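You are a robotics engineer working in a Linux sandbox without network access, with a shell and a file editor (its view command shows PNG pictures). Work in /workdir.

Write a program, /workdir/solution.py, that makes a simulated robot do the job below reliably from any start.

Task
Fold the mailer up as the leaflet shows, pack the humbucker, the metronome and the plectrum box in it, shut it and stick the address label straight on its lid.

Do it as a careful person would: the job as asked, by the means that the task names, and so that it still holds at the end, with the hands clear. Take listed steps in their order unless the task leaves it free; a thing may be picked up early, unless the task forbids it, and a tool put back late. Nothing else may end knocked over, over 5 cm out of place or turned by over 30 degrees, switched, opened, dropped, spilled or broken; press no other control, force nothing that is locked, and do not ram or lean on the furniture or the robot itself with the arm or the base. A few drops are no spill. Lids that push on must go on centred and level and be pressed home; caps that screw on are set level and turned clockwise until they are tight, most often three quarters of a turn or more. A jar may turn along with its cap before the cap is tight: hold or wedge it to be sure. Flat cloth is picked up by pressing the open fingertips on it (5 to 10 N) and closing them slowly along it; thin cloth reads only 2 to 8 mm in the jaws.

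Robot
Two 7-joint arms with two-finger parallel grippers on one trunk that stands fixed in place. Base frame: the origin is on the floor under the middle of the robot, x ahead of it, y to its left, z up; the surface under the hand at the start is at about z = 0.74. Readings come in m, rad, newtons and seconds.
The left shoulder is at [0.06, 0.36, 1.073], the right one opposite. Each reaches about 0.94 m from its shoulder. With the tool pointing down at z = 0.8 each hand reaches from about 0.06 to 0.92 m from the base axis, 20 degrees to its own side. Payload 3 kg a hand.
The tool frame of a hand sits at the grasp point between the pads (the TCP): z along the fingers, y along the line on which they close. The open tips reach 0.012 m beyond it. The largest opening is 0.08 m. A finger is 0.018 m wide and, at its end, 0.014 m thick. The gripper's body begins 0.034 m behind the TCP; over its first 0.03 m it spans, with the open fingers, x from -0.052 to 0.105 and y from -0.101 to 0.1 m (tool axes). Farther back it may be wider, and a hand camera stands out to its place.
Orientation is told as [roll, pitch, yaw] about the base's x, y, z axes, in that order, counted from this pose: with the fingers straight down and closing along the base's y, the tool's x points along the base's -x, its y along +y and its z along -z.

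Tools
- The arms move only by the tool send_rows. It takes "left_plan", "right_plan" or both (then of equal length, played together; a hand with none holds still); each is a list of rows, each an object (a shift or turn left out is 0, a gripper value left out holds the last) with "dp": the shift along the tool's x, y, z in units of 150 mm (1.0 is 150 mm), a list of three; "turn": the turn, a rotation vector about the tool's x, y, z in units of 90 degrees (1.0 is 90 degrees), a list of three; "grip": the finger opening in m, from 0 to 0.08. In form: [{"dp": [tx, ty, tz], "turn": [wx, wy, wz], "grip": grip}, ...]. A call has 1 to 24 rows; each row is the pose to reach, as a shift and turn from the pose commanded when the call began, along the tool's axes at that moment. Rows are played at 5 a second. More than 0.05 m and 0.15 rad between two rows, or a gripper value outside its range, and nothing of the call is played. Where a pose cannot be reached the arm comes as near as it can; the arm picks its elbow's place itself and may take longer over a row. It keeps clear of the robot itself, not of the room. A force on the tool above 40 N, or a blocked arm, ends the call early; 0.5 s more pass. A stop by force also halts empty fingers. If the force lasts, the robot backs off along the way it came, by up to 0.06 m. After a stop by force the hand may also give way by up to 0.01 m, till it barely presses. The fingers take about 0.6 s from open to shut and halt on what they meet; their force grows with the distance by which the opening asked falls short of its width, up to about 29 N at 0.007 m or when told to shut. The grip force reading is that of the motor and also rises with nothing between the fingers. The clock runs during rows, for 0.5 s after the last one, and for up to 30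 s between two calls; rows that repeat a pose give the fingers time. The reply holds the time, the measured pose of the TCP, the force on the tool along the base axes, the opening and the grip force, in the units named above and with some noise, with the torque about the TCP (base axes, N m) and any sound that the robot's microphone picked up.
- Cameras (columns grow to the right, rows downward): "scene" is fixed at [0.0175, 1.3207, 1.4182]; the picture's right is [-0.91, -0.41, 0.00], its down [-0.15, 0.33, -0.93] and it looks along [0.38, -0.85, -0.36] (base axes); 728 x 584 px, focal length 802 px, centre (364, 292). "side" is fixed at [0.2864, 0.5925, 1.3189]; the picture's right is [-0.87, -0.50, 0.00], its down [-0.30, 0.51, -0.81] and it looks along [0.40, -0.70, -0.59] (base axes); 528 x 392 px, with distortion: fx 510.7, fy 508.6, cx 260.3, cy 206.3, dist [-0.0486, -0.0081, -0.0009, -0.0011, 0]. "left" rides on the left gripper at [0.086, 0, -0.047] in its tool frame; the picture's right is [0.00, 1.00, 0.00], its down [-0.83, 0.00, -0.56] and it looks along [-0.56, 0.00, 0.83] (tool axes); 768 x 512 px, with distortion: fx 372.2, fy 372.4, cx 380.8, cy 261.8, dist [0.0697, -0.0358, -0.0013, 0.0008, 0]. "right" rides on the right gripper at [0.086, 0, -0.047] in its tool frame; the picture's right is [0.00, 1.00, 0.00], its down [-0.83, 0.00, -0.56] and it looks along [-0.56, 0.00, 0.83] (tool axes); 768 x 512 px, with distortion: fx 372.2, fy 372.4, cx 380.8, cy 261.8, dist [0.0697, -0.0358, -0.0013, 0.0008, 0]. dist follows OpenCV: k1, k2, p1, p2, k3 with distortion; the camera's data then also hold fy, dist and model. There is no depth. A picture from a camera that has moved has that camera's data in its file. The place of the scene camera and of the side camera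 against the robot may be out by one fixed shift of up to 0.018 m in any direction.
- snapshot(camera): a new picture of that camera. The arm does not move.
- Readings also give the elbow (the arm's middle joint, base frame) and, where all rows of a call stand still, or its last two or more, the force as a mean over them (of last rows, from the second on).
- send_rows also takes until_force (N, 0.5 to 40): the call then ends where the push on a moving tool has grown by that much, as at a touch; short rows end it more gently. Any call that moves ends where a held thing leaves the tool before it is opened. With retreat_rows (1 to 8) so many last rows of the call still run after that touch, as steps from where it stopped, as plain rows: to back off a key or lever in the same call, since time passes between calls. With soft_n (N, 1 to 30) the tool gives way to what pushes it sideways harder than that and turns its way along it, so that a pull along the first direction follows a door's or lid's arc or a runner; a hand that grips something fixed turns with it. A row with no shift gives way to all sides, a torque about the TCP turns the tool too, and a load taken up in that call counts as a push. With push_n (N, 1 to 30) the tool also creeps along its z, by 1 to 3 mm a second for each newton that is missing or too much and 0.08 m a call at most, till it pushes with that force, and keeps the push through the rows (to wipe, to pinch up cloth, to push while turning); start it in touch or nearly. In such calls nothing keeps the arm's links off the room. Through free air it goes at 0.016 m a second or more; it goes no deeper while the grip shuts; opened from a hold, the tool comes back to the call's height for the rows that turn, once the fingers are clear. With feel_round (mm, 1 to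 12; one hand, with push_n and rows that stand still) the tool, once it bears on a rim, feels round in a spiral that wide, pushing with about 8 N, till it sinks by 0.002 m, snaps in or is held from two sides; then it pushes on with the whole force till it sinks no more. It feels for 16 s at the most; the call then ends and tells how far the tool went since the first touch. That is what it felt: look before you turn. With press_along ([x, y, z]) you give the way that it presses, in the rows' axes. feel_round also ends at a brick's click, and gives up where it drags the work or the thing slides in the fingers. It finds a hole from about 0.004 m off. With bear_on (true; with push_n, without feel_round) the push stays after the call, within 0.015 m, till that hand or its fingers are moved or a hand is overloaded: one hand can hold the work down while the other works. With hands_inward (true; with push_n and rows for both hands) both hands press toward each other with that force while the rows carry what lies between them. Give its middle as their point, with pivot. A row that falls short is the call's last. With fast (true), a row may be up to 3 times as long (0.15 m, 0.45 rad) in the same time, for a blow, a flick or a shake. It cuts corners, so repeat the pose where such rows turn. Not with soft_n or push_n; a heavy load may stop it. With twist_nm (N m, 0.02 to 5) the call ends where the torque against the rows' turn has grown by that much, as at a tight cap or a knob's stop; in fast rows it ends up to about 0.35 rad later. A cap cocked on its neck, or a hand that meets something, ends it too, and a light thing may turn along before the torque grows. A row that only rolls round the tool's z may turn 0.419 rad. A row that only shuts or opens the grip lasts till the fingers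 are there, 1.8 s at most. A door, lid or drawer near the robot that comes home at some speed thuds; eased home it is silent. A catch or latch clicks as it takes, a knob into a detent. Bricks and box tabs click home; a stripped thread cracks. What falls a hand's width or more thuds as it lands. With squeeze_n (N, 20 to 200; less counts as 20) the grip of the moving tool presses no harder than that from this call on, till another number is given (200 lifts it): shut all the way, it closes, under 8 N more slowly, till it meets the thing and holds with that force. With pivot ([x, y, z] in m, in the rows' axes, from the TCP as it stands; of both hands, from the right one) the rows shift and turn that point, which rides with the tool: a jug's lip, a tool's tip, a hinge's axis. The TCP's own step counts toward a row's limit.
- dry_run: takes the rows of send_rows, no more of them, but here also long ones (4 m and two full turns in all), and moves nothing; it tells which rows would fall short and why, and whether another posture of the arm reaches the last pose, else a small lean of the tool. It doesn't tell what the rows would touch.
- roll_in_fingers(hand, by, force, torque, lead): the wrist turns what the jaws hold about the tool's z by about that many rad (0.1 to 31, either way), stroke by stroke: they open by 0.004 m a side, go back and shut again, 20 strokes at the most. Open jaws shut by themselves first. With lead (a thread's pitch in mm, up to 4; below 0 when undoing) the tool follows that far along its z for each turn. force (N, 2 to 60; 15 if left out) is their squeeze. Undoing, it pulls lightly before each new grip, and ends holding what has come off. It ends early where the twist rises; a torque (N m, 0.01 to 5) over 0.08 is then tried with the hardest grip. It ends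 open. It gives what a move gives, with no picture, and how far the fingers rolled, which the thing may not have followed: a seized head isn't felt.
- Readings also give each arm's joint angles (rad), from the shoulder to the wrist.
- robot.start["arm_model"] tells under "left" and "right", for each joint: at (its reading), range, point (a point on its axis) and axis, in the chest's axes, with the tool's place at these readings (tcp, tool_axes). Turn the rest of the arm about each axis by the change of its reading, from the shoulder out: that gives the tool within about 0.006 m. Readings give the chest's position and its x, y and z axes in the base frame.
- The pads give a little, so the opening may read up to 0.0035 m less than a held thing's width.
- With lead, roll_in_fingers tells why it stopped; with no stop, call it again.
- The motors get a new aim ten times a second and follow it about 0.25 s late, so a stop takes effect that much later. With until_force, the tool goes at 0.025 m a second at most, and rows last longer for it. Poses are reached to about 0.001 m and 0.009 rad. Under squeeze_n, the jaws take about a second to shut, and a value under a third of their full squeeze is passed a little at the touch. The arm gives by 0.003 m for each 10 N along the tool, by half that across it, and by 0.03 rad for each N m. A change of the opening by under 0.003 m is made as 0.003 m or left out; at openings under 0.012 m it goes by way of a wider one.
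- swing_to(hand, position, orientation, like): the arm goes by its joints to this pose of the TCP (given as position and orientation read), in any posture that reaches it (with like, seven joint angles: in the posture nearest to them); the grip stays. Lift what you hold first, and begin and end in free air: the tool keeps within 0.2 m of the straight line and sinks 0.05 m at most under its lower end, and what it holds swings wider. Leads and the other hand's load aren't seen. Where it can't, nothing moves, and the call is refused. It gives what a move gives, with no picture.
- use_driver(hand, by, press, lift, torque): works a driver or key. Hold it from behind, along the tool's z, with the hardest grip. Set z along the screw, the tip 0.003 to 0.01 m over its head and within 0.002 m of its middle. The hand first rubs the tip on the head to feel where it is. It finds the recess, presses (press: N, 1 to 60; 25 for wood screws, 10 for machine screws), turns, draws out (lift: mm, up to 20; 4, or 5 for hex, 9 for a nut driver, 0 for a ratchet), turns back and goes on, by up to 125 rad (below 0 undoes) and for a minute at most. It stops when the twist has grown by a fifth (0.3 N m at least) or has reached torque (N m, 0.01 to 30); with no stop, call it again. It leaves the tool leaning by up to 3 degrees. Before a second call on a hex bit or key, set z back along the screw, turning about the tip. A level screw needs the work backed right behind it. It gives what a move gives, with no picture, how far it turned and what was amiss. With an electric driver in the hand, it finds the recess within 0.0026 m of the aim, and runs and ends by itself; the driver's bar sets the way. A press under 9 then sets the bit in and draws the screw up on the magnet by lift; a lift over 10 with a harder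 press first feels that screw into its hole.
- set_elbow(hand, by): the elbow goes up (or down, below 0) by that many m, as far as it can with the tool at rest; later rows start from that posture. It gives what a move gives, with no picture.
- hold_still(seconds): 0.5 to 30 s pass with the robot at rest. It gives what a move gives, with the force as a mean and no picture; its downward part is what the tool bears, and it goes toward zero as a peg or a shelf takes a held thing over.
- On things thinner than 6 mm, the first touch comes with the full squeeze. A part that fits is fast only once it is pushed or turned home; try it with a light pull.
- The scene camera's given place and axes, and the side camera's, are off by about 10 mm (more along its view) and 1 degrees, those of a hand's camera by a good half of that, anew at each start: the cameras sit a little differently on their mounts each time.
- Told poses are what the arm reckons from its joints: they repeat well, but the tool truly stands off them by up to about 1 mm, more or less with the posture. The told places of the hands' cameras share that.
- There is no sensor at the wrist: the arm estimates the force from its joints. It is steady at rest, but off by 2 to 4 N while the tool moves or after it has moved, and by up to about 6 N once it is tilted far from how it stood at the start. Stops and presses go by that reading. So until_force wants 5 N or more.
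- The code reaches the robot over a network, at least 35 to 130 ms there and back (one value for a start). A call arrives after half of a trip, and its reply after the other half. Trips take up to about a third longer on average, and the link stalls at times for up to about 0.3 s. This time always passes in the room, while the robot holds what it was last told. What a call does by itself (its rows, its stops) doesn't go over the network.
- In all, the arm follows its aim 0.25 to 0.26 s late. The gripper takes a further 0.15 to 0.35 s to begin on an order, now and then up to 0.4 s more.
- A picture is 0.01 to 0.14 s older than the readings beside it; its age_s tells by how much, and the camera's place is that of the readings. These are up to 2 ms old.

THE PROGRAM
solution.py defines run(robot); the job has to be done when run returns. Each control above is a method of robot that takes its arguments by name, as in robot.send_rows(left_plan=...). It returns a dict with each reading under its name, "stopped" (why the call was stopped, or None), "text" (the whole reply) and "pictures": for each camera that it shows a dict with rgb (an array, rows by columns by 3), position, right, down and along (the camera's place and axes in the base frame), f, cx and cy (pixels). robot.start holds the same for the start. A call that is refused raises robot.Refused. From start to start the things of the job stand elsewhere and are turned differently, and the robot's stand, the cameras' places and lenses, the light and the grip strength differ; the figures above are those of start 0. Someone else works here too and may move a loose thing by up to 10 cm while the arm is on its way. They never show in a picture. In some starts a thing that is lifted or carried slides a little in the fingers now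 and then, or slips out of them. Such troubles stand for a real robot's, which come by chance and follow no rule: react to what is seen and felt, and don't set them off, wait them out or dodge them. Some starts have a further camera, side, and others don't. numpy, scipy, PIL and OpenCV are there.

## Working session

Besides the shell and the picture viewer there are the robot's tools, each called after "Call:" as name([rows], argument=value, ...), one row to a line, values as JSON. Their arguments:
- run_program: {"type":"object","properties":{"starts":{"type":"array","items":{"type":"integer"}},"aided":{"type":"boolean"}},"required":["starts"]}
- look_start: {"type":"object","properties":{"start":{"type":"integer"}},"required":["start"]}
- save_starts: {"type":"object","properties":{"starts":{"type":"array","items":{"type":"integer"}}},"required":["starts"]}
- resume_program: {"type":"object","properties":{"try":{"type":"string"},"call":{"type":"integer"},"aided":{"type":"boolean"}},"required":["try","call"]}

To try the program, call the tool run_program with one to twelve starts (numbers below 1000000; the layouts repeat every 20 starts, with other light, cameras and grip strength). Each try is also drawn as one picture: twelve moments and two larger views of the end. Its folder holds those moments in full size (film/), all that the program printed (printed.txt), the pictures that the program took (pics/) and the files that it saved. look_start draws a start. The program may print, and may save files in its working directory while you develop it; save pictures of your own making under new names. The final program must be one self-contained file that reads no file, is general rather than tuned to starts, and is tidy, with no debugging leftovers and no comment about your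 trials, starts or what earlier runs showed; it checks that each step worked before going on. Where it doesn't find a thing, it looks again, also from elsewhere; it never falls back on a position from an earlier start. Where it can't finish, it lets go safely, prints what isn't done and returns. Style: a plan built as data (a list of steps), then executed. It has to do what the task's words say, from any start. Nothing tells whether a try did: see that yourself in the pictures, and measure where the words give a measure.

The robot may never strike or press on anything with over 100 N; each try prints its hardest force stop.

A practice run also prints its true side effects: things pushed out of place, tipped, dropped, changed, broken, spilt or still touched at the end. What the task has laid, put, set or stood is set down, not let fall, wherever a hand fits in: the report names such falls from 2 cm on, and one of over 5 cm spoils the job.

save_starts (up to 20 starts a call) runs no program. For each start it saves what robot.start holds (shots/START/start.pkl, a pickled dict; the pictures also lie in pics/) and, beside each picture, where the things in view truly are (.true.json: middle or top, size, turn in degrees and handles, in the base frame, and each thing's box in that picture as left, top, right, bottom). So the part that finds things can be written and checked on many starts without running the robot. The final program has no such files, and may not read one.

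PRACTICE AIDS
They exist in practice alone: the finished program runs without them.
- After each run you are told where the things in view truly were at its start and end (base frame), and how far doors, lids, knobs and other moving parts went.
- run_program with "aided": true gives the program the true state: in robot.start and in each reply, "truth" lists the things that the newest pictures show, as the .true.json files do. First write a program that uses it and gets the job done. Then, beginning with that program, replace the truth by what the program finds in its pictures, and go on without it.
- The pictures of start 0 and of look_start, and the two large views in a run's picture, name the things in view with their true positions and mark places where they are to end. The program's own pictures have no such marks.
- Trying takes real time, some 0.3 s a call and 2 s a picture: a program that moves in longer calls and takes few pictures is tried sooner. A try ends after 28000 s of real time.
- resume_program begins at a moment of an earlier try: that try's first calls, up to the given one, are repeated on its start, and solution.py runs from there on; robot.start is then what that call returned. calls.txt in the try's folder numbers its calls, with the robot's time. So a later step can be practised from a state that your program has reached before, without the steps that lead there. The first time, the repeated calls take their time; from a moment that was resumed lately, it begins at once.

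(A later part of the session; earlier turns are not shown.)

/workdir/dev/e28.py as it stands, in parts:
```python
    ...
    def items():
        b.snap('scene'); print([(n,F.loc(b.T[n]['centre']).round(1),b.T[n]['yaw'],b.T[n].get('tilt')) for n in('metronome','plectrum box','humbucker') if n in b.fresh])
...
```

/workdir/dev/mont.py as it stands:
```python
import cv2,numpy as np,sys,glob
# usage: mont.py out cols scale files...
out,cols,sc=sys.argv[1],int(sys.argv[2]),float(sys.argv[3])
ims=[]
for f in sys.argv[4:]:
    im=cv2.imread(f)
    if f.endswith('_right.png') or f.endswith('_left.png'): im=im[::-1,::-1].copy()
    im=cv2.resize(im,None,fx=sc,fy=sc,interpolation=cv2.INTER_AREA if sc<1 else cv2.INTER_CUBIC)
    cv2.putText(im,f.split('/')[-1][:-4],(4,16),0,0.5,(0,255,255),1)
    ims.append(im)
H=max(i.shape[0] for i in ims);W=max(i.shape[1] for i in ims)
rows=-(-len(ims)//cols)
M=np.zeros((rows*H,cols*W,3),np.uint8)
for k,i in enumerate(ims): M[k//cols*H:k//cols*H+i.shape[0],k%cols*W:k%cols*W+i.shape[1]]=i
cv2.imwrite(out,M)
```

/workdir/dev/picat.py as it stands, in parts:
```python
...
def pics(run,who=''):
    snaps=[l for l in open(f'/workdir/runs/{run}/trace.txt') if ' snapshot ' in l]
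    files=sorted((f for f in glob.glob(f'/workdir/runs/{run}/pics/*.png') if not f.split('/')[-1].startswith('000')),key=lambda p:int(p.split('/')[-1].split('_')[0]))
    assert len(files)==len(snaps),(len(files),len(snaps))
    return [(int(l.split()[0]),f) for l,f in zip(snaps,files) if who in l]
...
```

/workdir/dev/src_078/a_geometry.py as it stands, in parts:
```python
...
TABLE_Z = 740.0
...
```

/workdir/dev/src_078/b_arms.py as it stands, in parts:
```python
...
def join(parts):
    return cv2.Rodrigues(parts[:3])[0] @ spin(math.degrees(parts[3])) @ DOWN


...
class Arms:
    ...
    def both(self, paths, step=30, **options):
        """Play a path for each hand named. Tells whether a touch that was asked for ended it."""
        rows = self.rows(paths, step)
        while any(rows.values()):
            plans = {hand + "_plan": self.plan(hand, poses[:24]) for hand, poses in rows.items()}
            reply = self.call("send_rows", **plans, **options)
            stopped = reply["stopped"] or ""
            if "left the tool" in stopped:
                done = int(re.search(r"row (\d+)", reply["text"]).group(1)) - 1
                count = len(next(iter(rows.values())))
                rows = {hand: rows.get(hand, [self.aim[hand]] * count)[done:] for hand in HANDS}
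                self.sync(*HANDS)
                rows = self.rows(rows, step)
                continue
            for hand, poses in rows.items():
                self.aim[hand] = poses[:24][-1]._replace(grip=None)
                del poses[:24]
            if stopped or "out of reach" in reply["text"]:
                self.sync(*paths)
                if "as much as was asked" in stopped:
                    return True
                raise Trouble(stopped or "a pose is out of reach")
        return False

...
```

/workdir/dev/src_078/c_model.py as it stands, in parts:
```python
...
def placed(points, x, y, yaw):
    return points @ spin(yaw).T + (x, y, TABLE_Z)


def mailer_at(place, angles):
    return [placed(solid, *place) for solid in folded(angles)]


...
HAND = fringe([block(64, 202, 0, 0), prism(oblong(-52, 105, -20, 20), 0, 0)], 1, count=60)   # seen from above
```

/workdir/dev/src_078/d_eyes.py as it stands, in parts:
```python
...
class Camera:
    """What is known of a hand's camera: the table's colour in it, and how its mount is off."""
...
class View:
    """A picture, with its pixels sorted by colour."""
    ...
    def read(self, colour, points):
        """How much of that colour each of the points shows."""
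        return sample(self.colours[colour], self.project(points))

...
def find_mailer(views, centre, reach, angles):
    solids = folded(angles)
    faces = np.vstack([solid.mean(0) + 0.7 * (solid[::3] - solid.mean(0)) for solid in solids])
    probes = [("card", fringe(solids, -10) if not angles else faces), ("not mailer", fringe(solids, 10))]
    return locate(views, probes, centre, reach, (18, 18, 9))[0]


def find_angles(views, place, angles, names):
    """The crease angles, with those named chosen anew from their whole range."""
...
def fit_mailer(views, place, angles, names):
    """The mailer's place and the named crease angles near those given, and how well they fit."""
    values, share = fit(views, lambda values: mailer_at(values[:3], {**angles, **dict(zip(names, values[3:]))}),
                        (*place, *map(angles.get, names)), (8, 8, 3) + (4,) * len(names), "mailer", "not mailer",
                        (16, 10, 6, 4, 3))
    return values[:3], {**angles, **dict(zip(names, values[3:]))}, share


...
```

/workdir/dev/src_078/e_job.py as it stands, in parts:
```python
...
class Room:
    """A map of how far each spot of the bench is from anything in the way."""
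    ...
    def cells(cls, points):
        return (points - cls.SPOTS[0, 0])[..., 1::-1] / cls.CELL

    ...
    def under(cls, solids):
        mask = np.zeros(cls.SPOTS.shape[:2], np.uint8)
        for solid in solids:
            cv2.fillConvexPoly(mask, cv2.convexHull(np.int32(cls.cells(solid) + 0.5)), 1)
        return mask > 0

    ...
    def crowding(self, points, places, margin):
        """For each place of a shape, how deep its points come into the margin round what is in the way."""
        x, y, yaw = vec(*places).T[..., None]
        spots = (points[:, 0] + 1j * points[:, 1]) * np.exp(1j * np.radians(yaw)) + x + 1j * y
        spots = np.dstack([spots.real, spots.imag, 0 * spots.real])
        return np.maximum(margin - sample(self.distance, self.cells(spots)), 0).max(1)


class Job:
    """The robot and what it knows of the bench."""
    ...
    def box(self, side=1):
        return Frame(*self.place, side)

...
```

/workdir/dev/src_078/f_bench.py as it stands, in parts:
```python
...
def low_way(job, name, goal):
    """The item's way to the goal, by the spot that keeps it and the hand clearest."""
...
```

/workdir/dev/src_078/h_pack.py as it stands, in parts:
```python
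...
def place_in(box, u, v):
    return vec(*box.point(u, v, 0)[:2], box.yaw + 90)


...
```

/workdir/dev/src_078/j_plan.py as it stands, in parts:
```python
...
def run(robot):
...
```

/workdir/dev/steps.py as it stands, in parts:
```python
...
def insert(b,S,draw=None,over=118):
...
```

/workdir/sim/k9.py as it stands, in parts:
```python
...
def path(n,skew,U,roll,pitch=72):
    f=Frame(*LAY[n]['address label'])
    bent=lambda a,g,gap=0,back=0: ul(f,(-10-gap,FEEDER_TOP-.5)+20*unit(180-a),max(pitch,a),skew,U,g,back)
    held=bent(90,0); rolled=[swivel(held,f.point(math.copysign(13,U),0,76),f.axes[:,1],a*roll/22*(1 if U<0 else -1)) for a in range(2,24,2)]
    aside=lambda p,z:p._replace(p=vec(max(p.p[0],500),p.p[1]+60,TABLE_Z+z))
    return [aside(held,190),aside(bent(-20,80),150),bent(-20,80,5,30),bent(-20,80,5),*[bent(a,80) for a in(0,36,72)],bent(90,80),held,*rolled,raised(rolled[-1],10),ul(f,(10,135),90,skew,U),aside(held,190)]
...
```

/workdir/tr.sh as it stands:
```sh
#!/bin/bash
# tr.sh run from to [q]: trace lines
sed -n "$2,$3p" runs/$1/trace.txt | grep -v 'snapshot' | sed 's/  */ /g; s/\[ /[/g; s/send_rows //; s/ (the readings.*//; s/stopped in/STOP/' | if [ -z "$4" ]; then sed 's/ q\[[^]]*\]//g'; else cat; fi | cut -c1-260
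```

```bash
cd /workdir && ./tr.sh 078_start105 446 520 | sed 's/ R p.*w[0-9.]* / /' | cut -c1-150 | grep -v 'hold_still' | head -64
```

```text
447 pack/travel t=760.4 L p[476.3 293.3 951.4] F[-0.8 0.5 -0.4] w79.7 
448 pack/fetch/carry/pick/sight/views_from/travel t=762.0 L p[660.2 221. 921.8] F[-0.5 -0.6 -0.1] w79.7 
451 pack/fetch/carry/pick t=765.0 L p[654.7 221.4 787.8] F[-0.9 -0.6 0. ] w79.7 
452 pack/fetch/carry/pick t=767.9 L p[654.3 221.3 756.3] F[-0.8 -1.2 -0.3] w79.7 
453 pack/fetch/carry/pick/grip t=769.6 L p[654.5 221. 756.8] F[-0.9 -0.6 -0.2] w63.2 
454 pack/fetch/carry t=771.1 L p[654.3 221.4 787.9] F[-1. -1.4 -0.9] w63.2 
455 pack/fetch/carry t=774.1 L p[468.8 323.9 787.8] F[-0.1 -0.6 -0.5] w63.2 
456 pack/fetch/carry t=776.9 L p[476.5 277.4 787.4] F[0. -0.9 -0.8] w63.2 
457 pack t=779.5 L p[493.5 34.8 824. ] F[-1.5 0.8 -1.4] w63.2 
458 pack t=781.1 L p[495.1 35. 813. ] F[-1.1 -0.1 0.9] w63.2 lies on the row's line, as far along as the tool go
459 pack t=784.4 L p[477.7 277.7 788.2] F[-0.2 0.5 0.2] w63.2 
460 pack/put_down t=787.2 L p[477.5 277.4 757. ] F[-1. 0.3 1.8] w63.2 
461 pack/put_down/grip t=788.2 L p[477.6 277.4 756. ] F[-1. 0.3 0.7] w78.2 
462 pack/put_down/rise t=789.6 L p[476.6 277.5 921.5] F[-1.1 -0.5 -1. ] w78.2 
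463 back_off t=790.4 L p[477.2 277.5 925. ] F[0.1 0.4 -1.2] w78.2 
464 back_off t=792.2 L p[477.1 277.9 1000.1] F[-0.4 -0.4 -1. ] w78.2 
465 back_off t=793.0 L p[477.2 277.7 999.9] F[-0.3 -0.3 -0.9] w78.2 
466 back_off t=794.9 L p[477.1 277.6 999.9] F[-0.5 -0.4 -1. ] w78.2 
467 swing_to back_off/swing t=796.6 L p[480.1 239.6 1042.3] F[-0.4 0.4 -1.1] w78.2 
469 back_off/swing t=798.5 L p[479.8 240.5 1042.1] F[-0.4 -0.1 -1.2] w78.2 
470 swing_to back_off/swing t=801.2 L p[479.9 240.3 1041.9] F[0.8 -0.9 -1.7] w78.2 
472 back_off/swing t=803.1 L p[479.9 240.4 1042. ] F[0.8 -0.9 -1.5] w78.2 
473 swing_to back_off/swing t=804.0 L p[479.9 240.4 1042. ] F[0.7 -0.9 -1.5] w78.2 
475 back_off/swing t=805.9 L p[479.9 240.4 1042. ] F[0.8 -0.8 -1.7] w78.2 
476 swing_to look/views_from/travel/swing t=808.9 L p[505.7 262.1 981.9] F[-1.6 -0.3 -0.9] w78.2 
478 look/views_from/travel/swing t=810.8 L p[505.7 262.1 982. ] F[-1.7 -0.3 -0.7] w78.2 
479 swing_to look/views_from/travel/swing t=813.6 L p[505.7 262.2 982. ] F[-1. 0.9 -0.1] w78.2 
481 look/views_from/travel/swing t=815.5 L p[505.7 262.1 982.1] F[-1. 0.7 0. ] w78.2 
485 look/views_from/travel t=819.3 L p[450.2 262.1 1051.6] F[0. 0. 0.2] w78.2 
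486 look/views_from/travel t=820.3 L p[450.4 262.4 1051.8] F[-0.5 -0.4 -1.1] w78.2 
490 look/views_from/travel t=825.0 L p[565.9 262.3 1092. ] F[0. -1.3 -1. ] w78.2 
491 look/views_from/travel t=826.3 L p[565.5 262.4 1092.1] F[0. 0.3 -0.6] w78.2 
495 look/look/views_from/travel t=831.6 L p[512.8 133. 981.6] F[0.6 0.1 0.2] w78.2 
496 look/look/views_from/travel t=833.0 L p[512.8 133.2 981.8] F[-0.6 0. 0. ] w78.2 
500 swing_to is_packed/views_from/travel/swing t=838.0 L p[468.3 -63. 931.5] F[0.1 0.6 -1.4] w78.2 
502 is_packed/views_from/travel/swing t=839.9 L p[467.4 -62.5 932.5] F[-0.8 0.1 -0.9] w78.2 
505 swing_to pack/keep_in_place/take_front_wall/swing t=845.1 L p[438.7 41.2 927.1] F[-0.6 1.4 -0.2] w78.2 
507 pack/keep_in_place/take_front_wall/swing t=847.5 L p[437.6 41.6 927.1] F[0.8 0.9 -0.4] w46.2 
508 pack/keep_in_place/take_front_wall t=849.5 L p[470. 8.2 793.2] F[-1.4 7.4 23. ] w20.9 
509 pack/keep_in_place/take_front_wall/pinch/grip t=850.7 L p[469.8 4.7 788.7] F[2.1 0.6 14.6] w2.7 
510 pack/keep_in_place/slide t=853.5 L p[453.9 124.8 788.5] F[1.3 -5.2 15.4] w2.7 
511 pack/keep_in_place/leave_front_wall t=854.4 L p[453.9 124.9 788.5] F[1.5 -5.7 15.5] w2.7 
512 pack/keep_in_place/leave_front_wall/grip t=856.4 L p[453.9 125. 788.6] F[-0.8 1.2 0. ] w31.7 
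513 pack/keep_in_place/leave_front_wall t=858.2 L p[420.6 161.3 926.4] F[-0.8 0.2 0.1] w31.7 
514 swing_to pack/keep_in_place/leave_front_wall/swing t=860.0 L p[505.1 260.3 982.4] F[-1.6 -0.7 -1. ] w31.7 
516 pack/keep_in_place/leave_front_wall/swing t=862.5 L p[505.3 259.9 982. ] F[-1. -0.6 0.3] w79.7 
517 pack/keep_in_place/look/views_from/travel t=863.3 L p[505.2 259.9 982. ] F[-0.9 -0.5 0.3] w79.7 
518 pack/keep_in_place/look/views_from/travel t=864.2 L p[505.2 259.9 982. ] F[-0.7 -0.6 0.3] w79.7 
```

```bash
cd /workdir && python3 - <<'EOF'
import sys; sys.path.insert(0,'dev'); from picat import pics
import subprocess
a=[(c,f) for c,f in pics('078_start105','') if 440<c<520 and 'left' in f]; print([c for c,f in a])
subprocess.run(['python3','dev/mont.py','v/a.png','3','0.62',*[f for c,f in a][:6]])
EOF
```

```text
[446, 450, 483, 488, 493, 498, 504]
```

View /workdir/v/a.png

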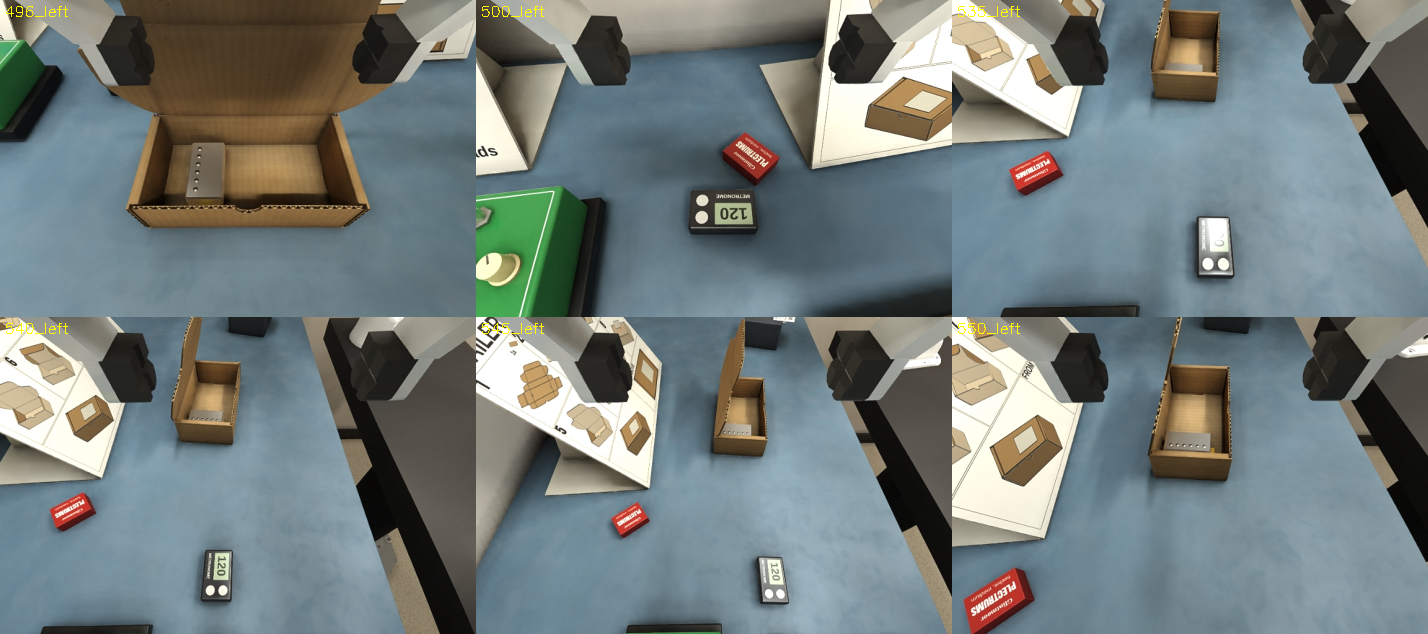

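```bash
cd /workdir && for s in 105 102 116; do echo $s; grep -E ' pack(/fetch/carry)? t=' runs/078_start$s/trace.txt | sed 's/  */ /g; s/\[ /[/g; s/send_rows //; s/ R p.*//' | cut -c1-170 | sed -n '8,14p;15,40p' | head -$([ $s = 105 ] && echo 22 || echo 7); done; ls runs/078_start105/film; grep -n "" runs/078_start105/calls.txt | sed -n 455,459p
```

```text
105
434 pack t=744.0 L p[461.1 61.1 931. ] F[0.1 0.3 -0.2] w79.7 q[1.31, 0.09, -0.67, 2.38, 0.09, 0.69, 0.57]
454 pack/fetch/carry t=771.1 L p[654.3 221.4 787.9] F[-1. -1.4 -0.9] w63.2 q[0.56, 0.66, -0.32, 1.96, 0.37, 0.58, -0.14]
455 pack/fetch/carry t=774.1 L p[468.8 323.9 787.8] F[-0.1 -0.6 -0.5] w63.2 q[0.81, 0.36, -0.58, 2.62, 0.73, 0.3, 0.78]
456 pack/fetch/carry t=776.9 L p[476.5 277.4 787.4] F[0. -0.9 -0.8] w63.2 q[0.64, 0.33, -0.35, 2.6, 0.47, 0.26, -0.16]
457 pack t=779.5 L p[493.5 34.8 824. ] F[-1.5 0.8 -1.4] w63.2 q[1.01, 0.43, -0.34, 2.24, 0.3, 0.51, 0.43]
458 pack t=781.1 L p[495.1 35. 813. ] F[-1.1 -0.1 0.9] w63.2 q[1.0, 0.46, -0.33, 2.23, 0.32, 0.49, 0.42]
459 pack t=784.4 L p[477.7 277.7 788.2] F[-0.2 0.5 0.2] w63.2 q[0.65, 0.33, -0.37, 2.6, 0.46, 0.26, -0.16]
531 pack/fetch/carry t=880.5 L p[478. 277.2 788.1] F[0.1 -0.1 -0.8] w63.2 q[0.4, 0.3, -0.16, 2.61, 0.23, 0.24, 0.01]
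532 pack/fetch/carry t=881.4 L p[482.2 275.9 787.6] F[-1.2 0. -1.4] w63.2 q[0.4, 0.31, -0.16, 2.6, 0.22, 0.24, 0.0]
533 pack/fetch/carry t=882.2 L p[486.1 273.8 787.9] F[-1.2 -0.2 -0.1] w63.2 q[0.4, 0.32, -0.16, 2.58, 0.22, 0.25, -0.01]
534 pack t=884.8 L p[493.6 30.6 824.7] F[-0.6 -0.7 -1.3] w63.2 q[0.74, 0.41, -0.08, 2.24, 0.08, 0.5, 0.55]
535 pack t=886.4 L p[495.2 30.4 813.4] F[-1. -0.3 0.3] w63.2 q[0.76, 0.44, -0.11, 2.23, 0.11, 0.48, 0.52]
536 pack t=889.6 L p[486. 275. 787.9] F[-0.9 0.4 -0.4] w63.2 q[0.4, 0.32, -0.16, 2.58, 0.2, 0.25, 0.01]
603 pack/fetch/carry t=977.4 L p[486.4 274.2 787.4] F[-0.9 -0.4 0. ] w63.2 q[0.4, 0.32, -0.16, 2.59, 0.22, 0.24, -0.02]
604 pack/fetch/carry t=978.2 L p[487.5 274.8 787.4] F[-1. -1. -1.2] w63.2 q[0.4, 0.32, -0.16, 2.58, 0.22, 0.25, -0.02]
605 pack/fetch/carry t=979.0 L p[488.5 274.7 787.2] F[-0.5 -0.3 -0.8] w63.2 q[0.4, 0.32, -0.16, 2.58, 0.22, 0.25, -0.02]
606 pack t=981.4 L p[492.6 31.2 824.6] F[-1.9 0.6 -1.5] w63.2 q[0.77, 0.41, -0.12, 2.24, 0.1, 0.49, 0.52]
607 pack t=983.0 L p[493.4 31.3 812.6] F[-0.2 0.1 0.4] w63.2 q[0.77, 0.44, -0.11, 2.24, 0.11, 0.47, 0.51]
608 pack t=986.2 L p[488.8 276.3 789. ] F[-0.9 -0.3 -0.2] w63.2 q[0.4, 0.32, -0.16, 2.58, 0.2, 0.26, -0.01]
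102
352 pack t=621.4 L p[464.8 60.6 930.8] F[-2.6 -0.3 -2.6] w79.9 q[1.26, 0.1, -0.62, 2.37, 0.08, 0.69, 0.57]
374 pack/fetch/carry t=650.2 L p[706.8 243.9 787.7] F[-0.9 -0.6 -2.1] w63.2 q[0.35, 0.74, -0.18, 1.76, 0.2, 0.65, 1.09]
375 pack/fetch/carry t=652.4 L p[513.9 340.3 788.6] F[-0.9 -2.6 -1.9] w63.2 q[0.13, 0.34, -0.07, 2.52, 0.07, 0.28, 0.34]
376 pack/fetch/carry t=653.6 L p[482.7 276.8 788.6] F[-0.6 -1.9 -1.9] w63.2 q[0.18, 0.3, 0.0, 2.6, -0.02, 0.23, 0.2]
377 pack t=656.0 L p[497.3 33. 824.2] F[-1.8 -1.2 -1.6] w63.2 q[0.52, 0.42, 0.12, 2.23, -0.1, 0.5, 0.7]
378 pack t=659.2 L p[503.2 33.4 763.1] F[0.4 0.3 -0.5] w63.2 q[0.54, 0.57, 0.09, 2.18, -0.13, 0.39, 0.71]
380 pack t=662.1 L p[502.7 33.7 778.3] F[-0.2 0.6 -3. ] w68.3 q[0.53, 0.54, 0.09, 2.19, -0.12, 0.42, 0.71]
116
419 pack t=751.7 L p[465.5 59. 932.2] F[-1.1 0.7 0.7] w80.0 q[0.7, 0.08, -0.06, 2.36, 0.01, 0.7, 0.63]
441 pack/fetch/carry t=782.6 L p[571.6 355.4 787.7] F[-0.8 1.9 -0.7] w63.6 q[0.23, 0.45, -0.19, 2.33, 0.22, 0.37, -1.85]
442 pack/fetch/carry t=784.6 L p[525.8 297. 787.6] F[-1.2 1.1 -0.2] w63.6 q[0.49, 0.39, -0.3, 2.46, 0.37, 0.32, -1.1]
443 pack/fetch/carry t=786.9 L p[480.8 274.6 787.4] F[-0.6 1.5 0.8] w63.6 q[0.79, 0.36, -0.47, 2.58, 0.6, 0.29, -0.25]
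444 pack t=789.3 L p[497.1 31.7 823. ] F[-1.2 0.9 0. ] w63.6 q[1.16, 0.48, -0.48, 2.22, 0.43, 0.54, 0.34]
445 pack t=792.5 L p[503.7 32.3 761.7] F[-0.4 0.9 1.2] w63.6 q[1.08, 0.63, -0.39, 2.15, 0.54, 0.45, 0.26]
447 pack t=795.2 L p[502.2 31.8 777. ] F[-1.1 1.1 -0.3] w68.6 q[1.1, 0.6, -0.42, 2.17, 0.52, 0.47, 0.27]
00_0s.png
01_33s.png
02_71s.png
03_117s.png
04_169s.png
05_236s.png
06_385s.png
07_530s.png
08_691s.png
09_811s.png
10_947s.png
11_1051s.png
455:455 774.1 s send_rows
456:456 776.9 s send_rows
457:457 779.5 s send_rows
458:458 781.1 s send_rows
459:459 784.4 s send_rows
```

View /workdir/runs/078_start105/film.png

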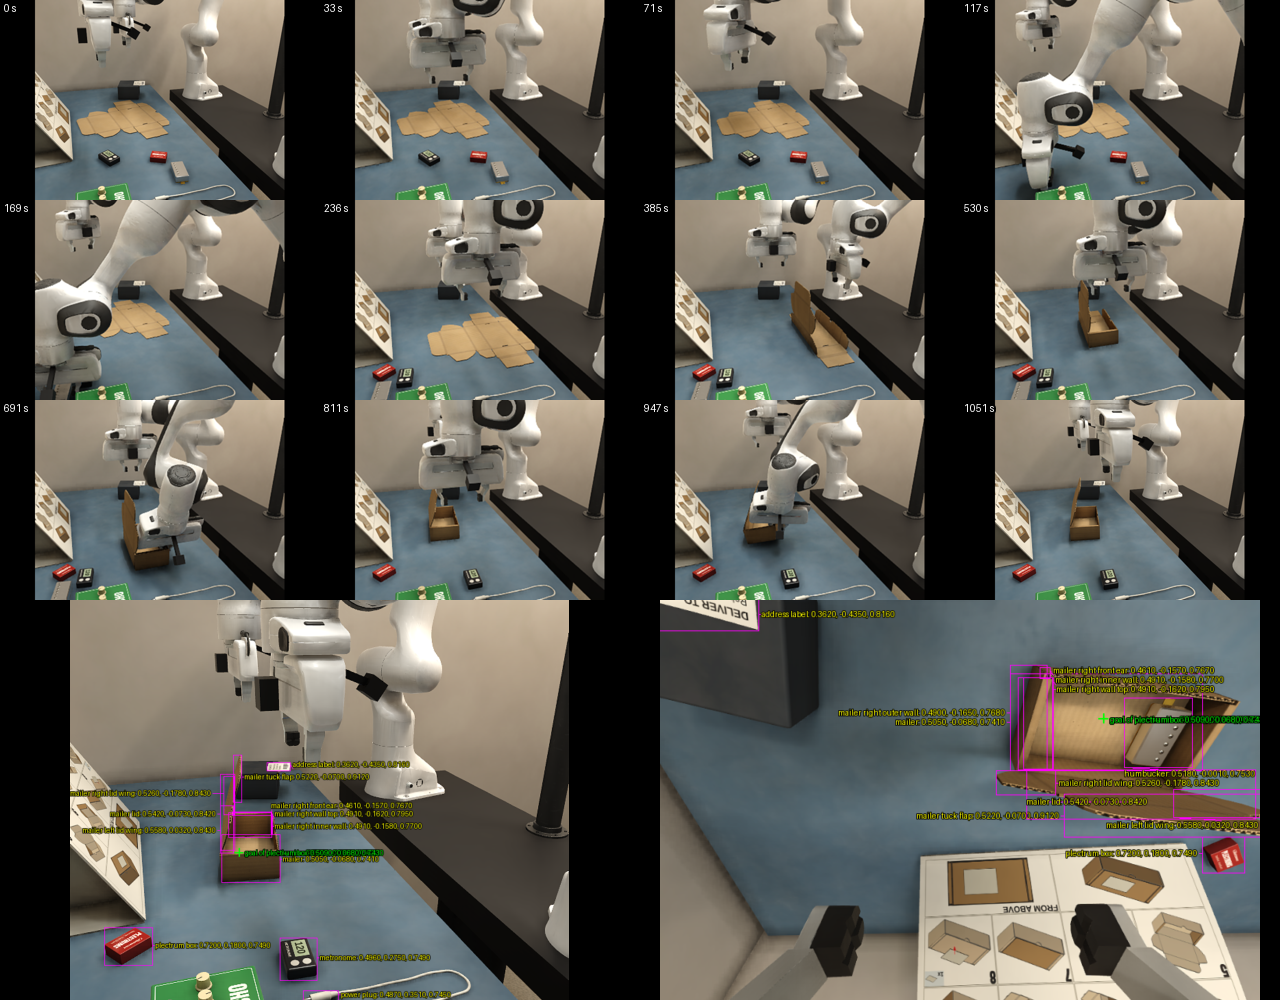

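```bash
cd /workdir && grep -n "mailer \[" runs/078_start105/printed.txt | tail -3 | cut -c1-120; cat > dev/st.py <<'EOF'
import sys,glob,json,pickle,re; sys.path.insert(0,'/workdir/dev'); from picat import pics
exec(''.join(open(f).read() for f in sorted(glob.glob('/workdir/src/[a-j]_*.py'))))
np.set_printoptions(precision=1,suppress=True,linewidth=200)
def state(run,i):
    st=pickle.load(open(f'/workdir/runs/{run}/state{i}.pkl','rb'))[0]; job=Job.__new__(Job)
    for k,v in st.items():
        if k=='cameras': v={h:Camera.__new__(Camera) for h in v}; [v[h].__dict__.update(st[k][h]) for h in v]
        if k in('room','bulky') and v is not None: v=Room(v)
        setattr(job,k,v)
    return job
def load(f,cam,w):
    d=json.load(open(f[:-4]+'.json')); d=d.get('camera',d); d['rgb']=cv2.imread(f)[...,::-1].copy(); return View(cam,d,w)
EOF
cat > /tmp/a.py <<'EOF'
exec(open('/workdir/dev/st.py').read())
job=state('078_start105',10); name='metronome'; W=low_way(job,name,place_in(job.box(),-215,-24)); print(W)
lid = Room(Room.under([solid for solid in mailer_at(job.place, job.angles) if solid[:, 2].max() > TABLE_Z + 70]))
P=np.vstack([np.linspace(a,b,30) for a,b in zip(W,W[1:])]); print((30-lid.crowding(HAND,P+(0,0,180),30)).round())
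im=np.full(job.room.blocked.shape+(3,),255,np.uint8); im[job.room.blocked]=(160,160,160); im[job.bulky.blocked]=(90,90,90); im[lid.blocked]=(0,0,255); im=cv2.resize(im,None,fx=4,fy=4,interpolation=0)
for p in P[::6]: cv2.polylines(im,[np.int32(Room.cells(placed(HAND,*(p+(0,0,180))))*4+2)],True,(200,100,0),1)
cv2.imwrite('/workdir/v/a.png',im[200:800,600:1250][::-1,::-1])
EOF
python3 /tmp/a.py
```

```text
29:   mailer [505.8  60.7 -90. ] err [ 0.8  1.7 -0. ] row90/90 rwt90/81 riw90/98 bw89/89 fw94/90 l5/6 lfe90/89 lbe90/89 
31:   mailer [505.7  62.3 -90.5] err [-0.3  1.3 -0.5] l5/6 row90/90 rwt90/81 riw90/98 bw90/89 fw94/90 lfe90/89 lbe90/89 
58:   mailer [505.6 -65.8 -98.4] err [0.6 2.2 0.6] l17/17 row90/90 rwt90/83 riw90/96 bw90/89 fw93/89 lfe90/89 lbe90/89 l
[array([661.3, 219.8,  -7.6]), array([472.4, 328.6,  70. ]), array([483.5, 277.5,  -0.5])]
[21. 19. 18. 17. 18. 18. 19. 20. 22. 24. 26. 23. 22. 20. 19. 19. 18. 19. 20. 21. 24. 26. 29. 30. 30. 30. 30. 30. 30. 30. 30. 30. 30. 30. 30. 30. 30. 30. 30. 30. 30. 30. 30. 30. 30. 30. 29. 27. 25.
 22. 20. 17. 16. 16. 18. 21. 25. 29. 30. 30.]
```

View /workdir/v/a.png

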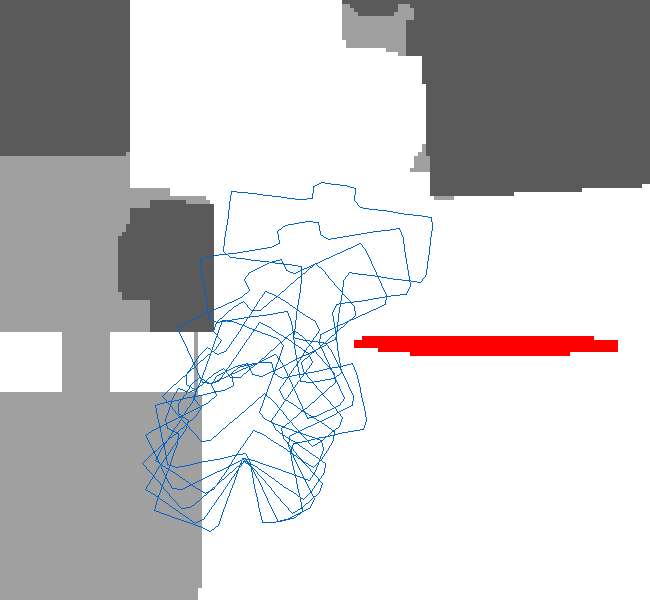

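```bash
cd /workdir && ls runs/078_start105/pics | sed -n '1,8p'; ls runs/078_start105/pics | wc -l; cat > /tmp/a.py <<'EOF'
exec(open('/workdir/dev/st.py').read())
job=state('078_start105',10); P=pics('078_start105','look'); P=[(c,f) for c,f in P if 430<c]
place=job.place
for (c,f),(c2,f2) in zip(P[::2],P[1::2]):
    V=[load(g,job.cameras['left' if 'left' in g else 'right'],80) for g in(f,f2)]
    ang=dict(job.angles); p=find_mailer(V,job.place,(150,150,45),ang); a=find_angles(V,p,ang,['lid']); p,a,s=fit_mailer(V,p,a,['lid','back wall'])
    print(c,f[-14:],p,round(a['lid']),round(a['back wall']),round(s,2))
EOF
python3 /tmp/a.py
```

```text
000_left.json
000_left.png
000_right.json
000_right.png
000_scene.json
000_scene.png
000_side.json
000_side.png
160
440 s/490_left.png [505.7  62.3 -90.5] 4 90 0.88
483 s/535_left.png [512.1 -65.7 -95. ] 17 90 0.79
488 s/540_left.png [513.  -67.4 -94.9] 17 90 0.92
493 s/545_left.png [512.3 -67.4 -94.9] 17 89 0.76
498 s/550_left.png [512.6 -66.5 -94.8] 17 90 0.92
520 s/573_left.png [502.8  57.8 -90.2] 3 94 0.53
560 s/614_left.png [504.7 -34.9 -97.6] 2 91 0.41
565 s/619_left.png [ 507.4  -35.9 -101.5] 18 89 0.8
570 s/624_left.png [ 506.5  -36.1 -101.5] 18 89 0.96
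592 s/647_left.png [505.2  59.2 -93.4] 16 90 0.9
632 s/688_left.png [498.6 -63.9 -94.3] 3 92 0.43
637 s/693_left.png [504.5 -65.6 -98.5] 18 89 0.78
```

```bash
cd /workdir && for s in 101 116 102 117; do echo $s; grep -E 'stick_label' runs/078_start$s/trace.txt | grep -v snapshot | sed 's/  */ /g; s/\[ /[/g; s/send_rows //; s/ L p.* R p/ R p/; s/ q\[[^]]*\]//; s/stick_label\///' | cut -c1-130 | grep -v 'sight_label' | head -16; done; python3 - <<'EOF'
import sys; sys.path.insert(0,'/workdir/dev'); from picat import pics
import subprocess
a=[]
for s in(101,116,102): a+=[f for c,f in pics(f'078_start{s}','label') if 1][:3]
subprocess.run(['python3','dev/mont.py','v/a.png','3','0.66',*a])
EOF
```

```text
101
556 peel_label t=938.6 R p[661.8 -299.7 821. ] F[-1.2 1.2 0. ] w80.0 
557 peel_label t=941.4 R p[678.5 -305.8 847. ] F[-2.4 2. -2. ] w80.0 
558 peel_label t=945.4 R p[648.5 -292.6 838.7] F[-2.3 2. 6. ] w0.2 
559 peel_label t=948.8 R p[645.4 -302.1 848.3] F[-3.2 1.2 -1.5] w0.2 
560 peel_label t=951.6 R p[671.8 -303. 886.7] F[-1. 0.3 -3.3] w0.2 
561 peel_label t=953.6 R p[658.4 -239.5 930.4] F[-1.2 0.5 -0.6] w0.2 
562 lay_label/travel t=955.4 R p[658.4 -239.4 930.5] F[-1.6 -0.1 -0.6] w0.2 
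563 lay_label t=958.6 R p[521.6 75. 935.5] F[-0.7 1.3 -1. ] w0.2 
564 lay_label t=964.0 R p[506. 75.3 827.5] F[-1.2 -0.7 1. ] w0.2 
565 lay_label t=965.2 R p[509.8 75.1 817.2] F[-0.4 1.1 0.2] w0.2 
566 hold_still lay_label/label_in_hand/label_in_hand/wait t=966.3 R p[510.1 75. 817.4] F[-0.2 0.5 0.4] w0.2 
568 lay_label t=968.2 R p[520. 74.6 817.5] F[-1.9 0.4 -0.7] w19.5 
569 lay_label t=970.8 R p[525.2 74.8 815.6] F[-1.4 0.1 2.8] w19.3 
570 lay_label t=973.2 R p[508.8 75.2 820. ] F[1.8 1.7 1.5] w56.5 
571 lay_label t=974.9 R p[508.1 75.2 838.7] F[-0.5 0.6 -1.4] w56.5 
572 lay_label t=976.3 R p[507.9 74.5 948.7] F[-0.4 0.8 -1.3] w56.5 
116
652 peel_label t=1136.5 R p[428.4 -243. 821.2] F[-1.8 -2.3 1.3] w80.0 
653 peel_label t=1139.3 R p[445.8 -242.7 846.9] F[-2.7 -0.7 2.3] w80.0 
654 peel_label t=1143.4 R p[413.7 -242.7 840.2] F[-5.8 -4.7 17.9] w0.4 
655 peel_label t=1146.8 R p[413.3 -250.6 848.6] F[-1.2 -1.9 -0.2] w0.4 
656 peel_label t=1149.4 R p[438.9 -243. 886.1] F[-1.6 -1.2 0.5] w0.4 
657 peel_label t=1150.9 R p[500.1 -182.4 929.5] F[-1.8 -1. 1.7] w0.4 
658 lay_label/travel t=1152.5 R p[499.9 -182.7 929.7] F[-1.1 -0.3 1.4] w0.4 
659 lay_label t=1155.0 R p[504.3 73.2 933.9] F[-3. -1.1 0.9] w0.4 
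660 lay_label t=1160.4 R p[488.5 73. 825.2] F[-1.9 -1.2 1.4] w0.4 
661 lay_label t=1161.6 R p[493.2 73.2 816.8] F[-2.1 -1.1 5. ] w0.4 
662 hold_still lay_label/label_in_hand/label_in_hand/wait t=1162.8 R p[493.1 73.2 816.7] F[-2.1 -0.8 4.8] w0.4 
664 lay_label t=1164.8 R p[503. 72.6 815.7] F[-2.3 -0.1 1.1] w20.3 
665 lay_label t=1167.4 R p[508.2 73.1 815. ] F[-1.6 -1.4 6.9] w20.3 
666 lay_label t=1169.8 R p[493.1 73.5 819.7] F[1.4 0.9 5.2] w56.2 
667 lay_label t=1171.5 R p[490.7 72.8 836.7] F[-1.7 1.5 0.8] w55.8 
668 lay_label t=1172.9 R p[490.2 73.7 947. ] F[-1.6 -0.4 0.2] w55.8 
102
591 peel_label t=1018.4 R p[676. -293.3 820.5] F[-3.2 0.8 3.9] w79.9 
592 peel_label t=1021.2 R p[694.3 -290.7 846.5] F[-4.4 -1.8 2.5] w79.9 
593 peel_label t=1025.9 R p[662.6 -295. 835.1] F[-4.2 1.7 2.3] w0.3 
594 peel_label t=1029.3 R p[663.7 -303.7 847.3] F[-3.5 -1.4 1.5] w0.3 
595 peel_label t=1031.9 R p[688.2 -292.4 885.4] F[-3.8 -2.5 1. ] w0.3 
596 peel_label t=1033.0 R p[672.1 -233.9 929.8] F[-1.1 1.3 1.1] w0.3 
597 lay_label/travel t=1034.7 R p[672.4 -234.3 929. ] F[-2.7 -0.3 2.3] w0.3 
598 lay_label t=1037.8 R p[508.3 74.1 934. ] F[-2. -2.1 2.6] w0.3 
599 lay_label t=1043.2 R p[492.9 73.4 825. ] F[-3.3 -0.1 1.9] w0.3 
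600 lay_label t=1044.4 R p[497.2 73.9 815.8] F[-4.4 -1. 3.8] w0.3 
601 hold_still lay_label/label_in_hand/label_in_hand/wait t=1045.5 R p[497.1 73.9 815.9] F[-4.1 -0.1 3.5] w0.3 
603 lay_label t=1047.5 R p[507. 73.4 815.9] F[-3.5 -0.2 2.1] w20.1 
604 lay_label t=1050.1 R p[512.6 73.7 815.6] F[-4.4 -0.9 9.6] w19.7 
605 lay_label t=1052.5 R p[497. 74.5 820.4] F[0.9 0.8 7.7] w56.8 
606 lay_label t=1054.0 R p[494.4 73.7 836.9] F[-4.8 -0.1 2.1] w56.4 
607 lay_label t=1055.4 R p[495.1 73.7 947.4] F[-2.2 1. 1.4] w56.4 
117
607 peel_label t=1069.1 R p[623.1 -338. 821.1] F[-1.7 0.5 0.6] w80.1 
608 peel_label t=1072.0 R p[639.7 -345.8 847.4] F[-1. 0.1 -0.7] w80.1 
609 peel_label t=1076.0 R p[610.6 -331.7 840. ] F[-4.3 1.3 8.9] w0.3 
610 peel_label t=1079.4 R p[606.9 -339.6 848.9] F[-1.3 0.4 -1.5] w0.3 
611 peel_label t=1082.1 R p[632.6 -342.9 885.8] F[-1.1 0.9 -1.5] w0.3 
612 peel_label t=1083.3 R p[619.2 -276.5 930.2] F[-0.6 -0.4 -0.1] w0.3 
613 lay_label/travel t=1084.9 R p[619.3 -276.6 930. ] F[-0.7 0. -0.5] w0.3 
614 lay_label t=1088.2 R p[519.3 72. 935.1] F[-1.4 1. 0.7] w0.3 
615 lay_label t=1093.6 R p[504.1 73.3 826.2] F[-0.1 0.6 -0.6] w0.3 
616 lay_label t=1094.9 R p[508.6 72.3 818.8] F[1. -1.2 3.2] w0.3 
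617 hold_still lay_label/label_in_hand/label_in_hand/wait t=1096.0 R p[508.4 72.4 818.3] F[1.6 -1.4 3.9] w0.3 
619 lay_label t=1098.1 R p[517.6 71.8 816.3] F[-0.5 0.8 -1.1] w19.8 
620 lay_label t=1100.7 R p[523.1 72. 815.1] F[-3.1 -1.4 3.2] w19.5 
621 lay_label t=1103.1 R p[507.4 73.3 820.3] F[1.7 1. 3.3] w56.4 
622 lay_label t=1104.8 R p[505.4 72.7 837.7] F[-1. 0.1 -0.8] w56.2 
623 lay_label t=1106.2 R p[505.4 72.4 947.2] F[-0.1 0.5 -1.3] w56.2 
```

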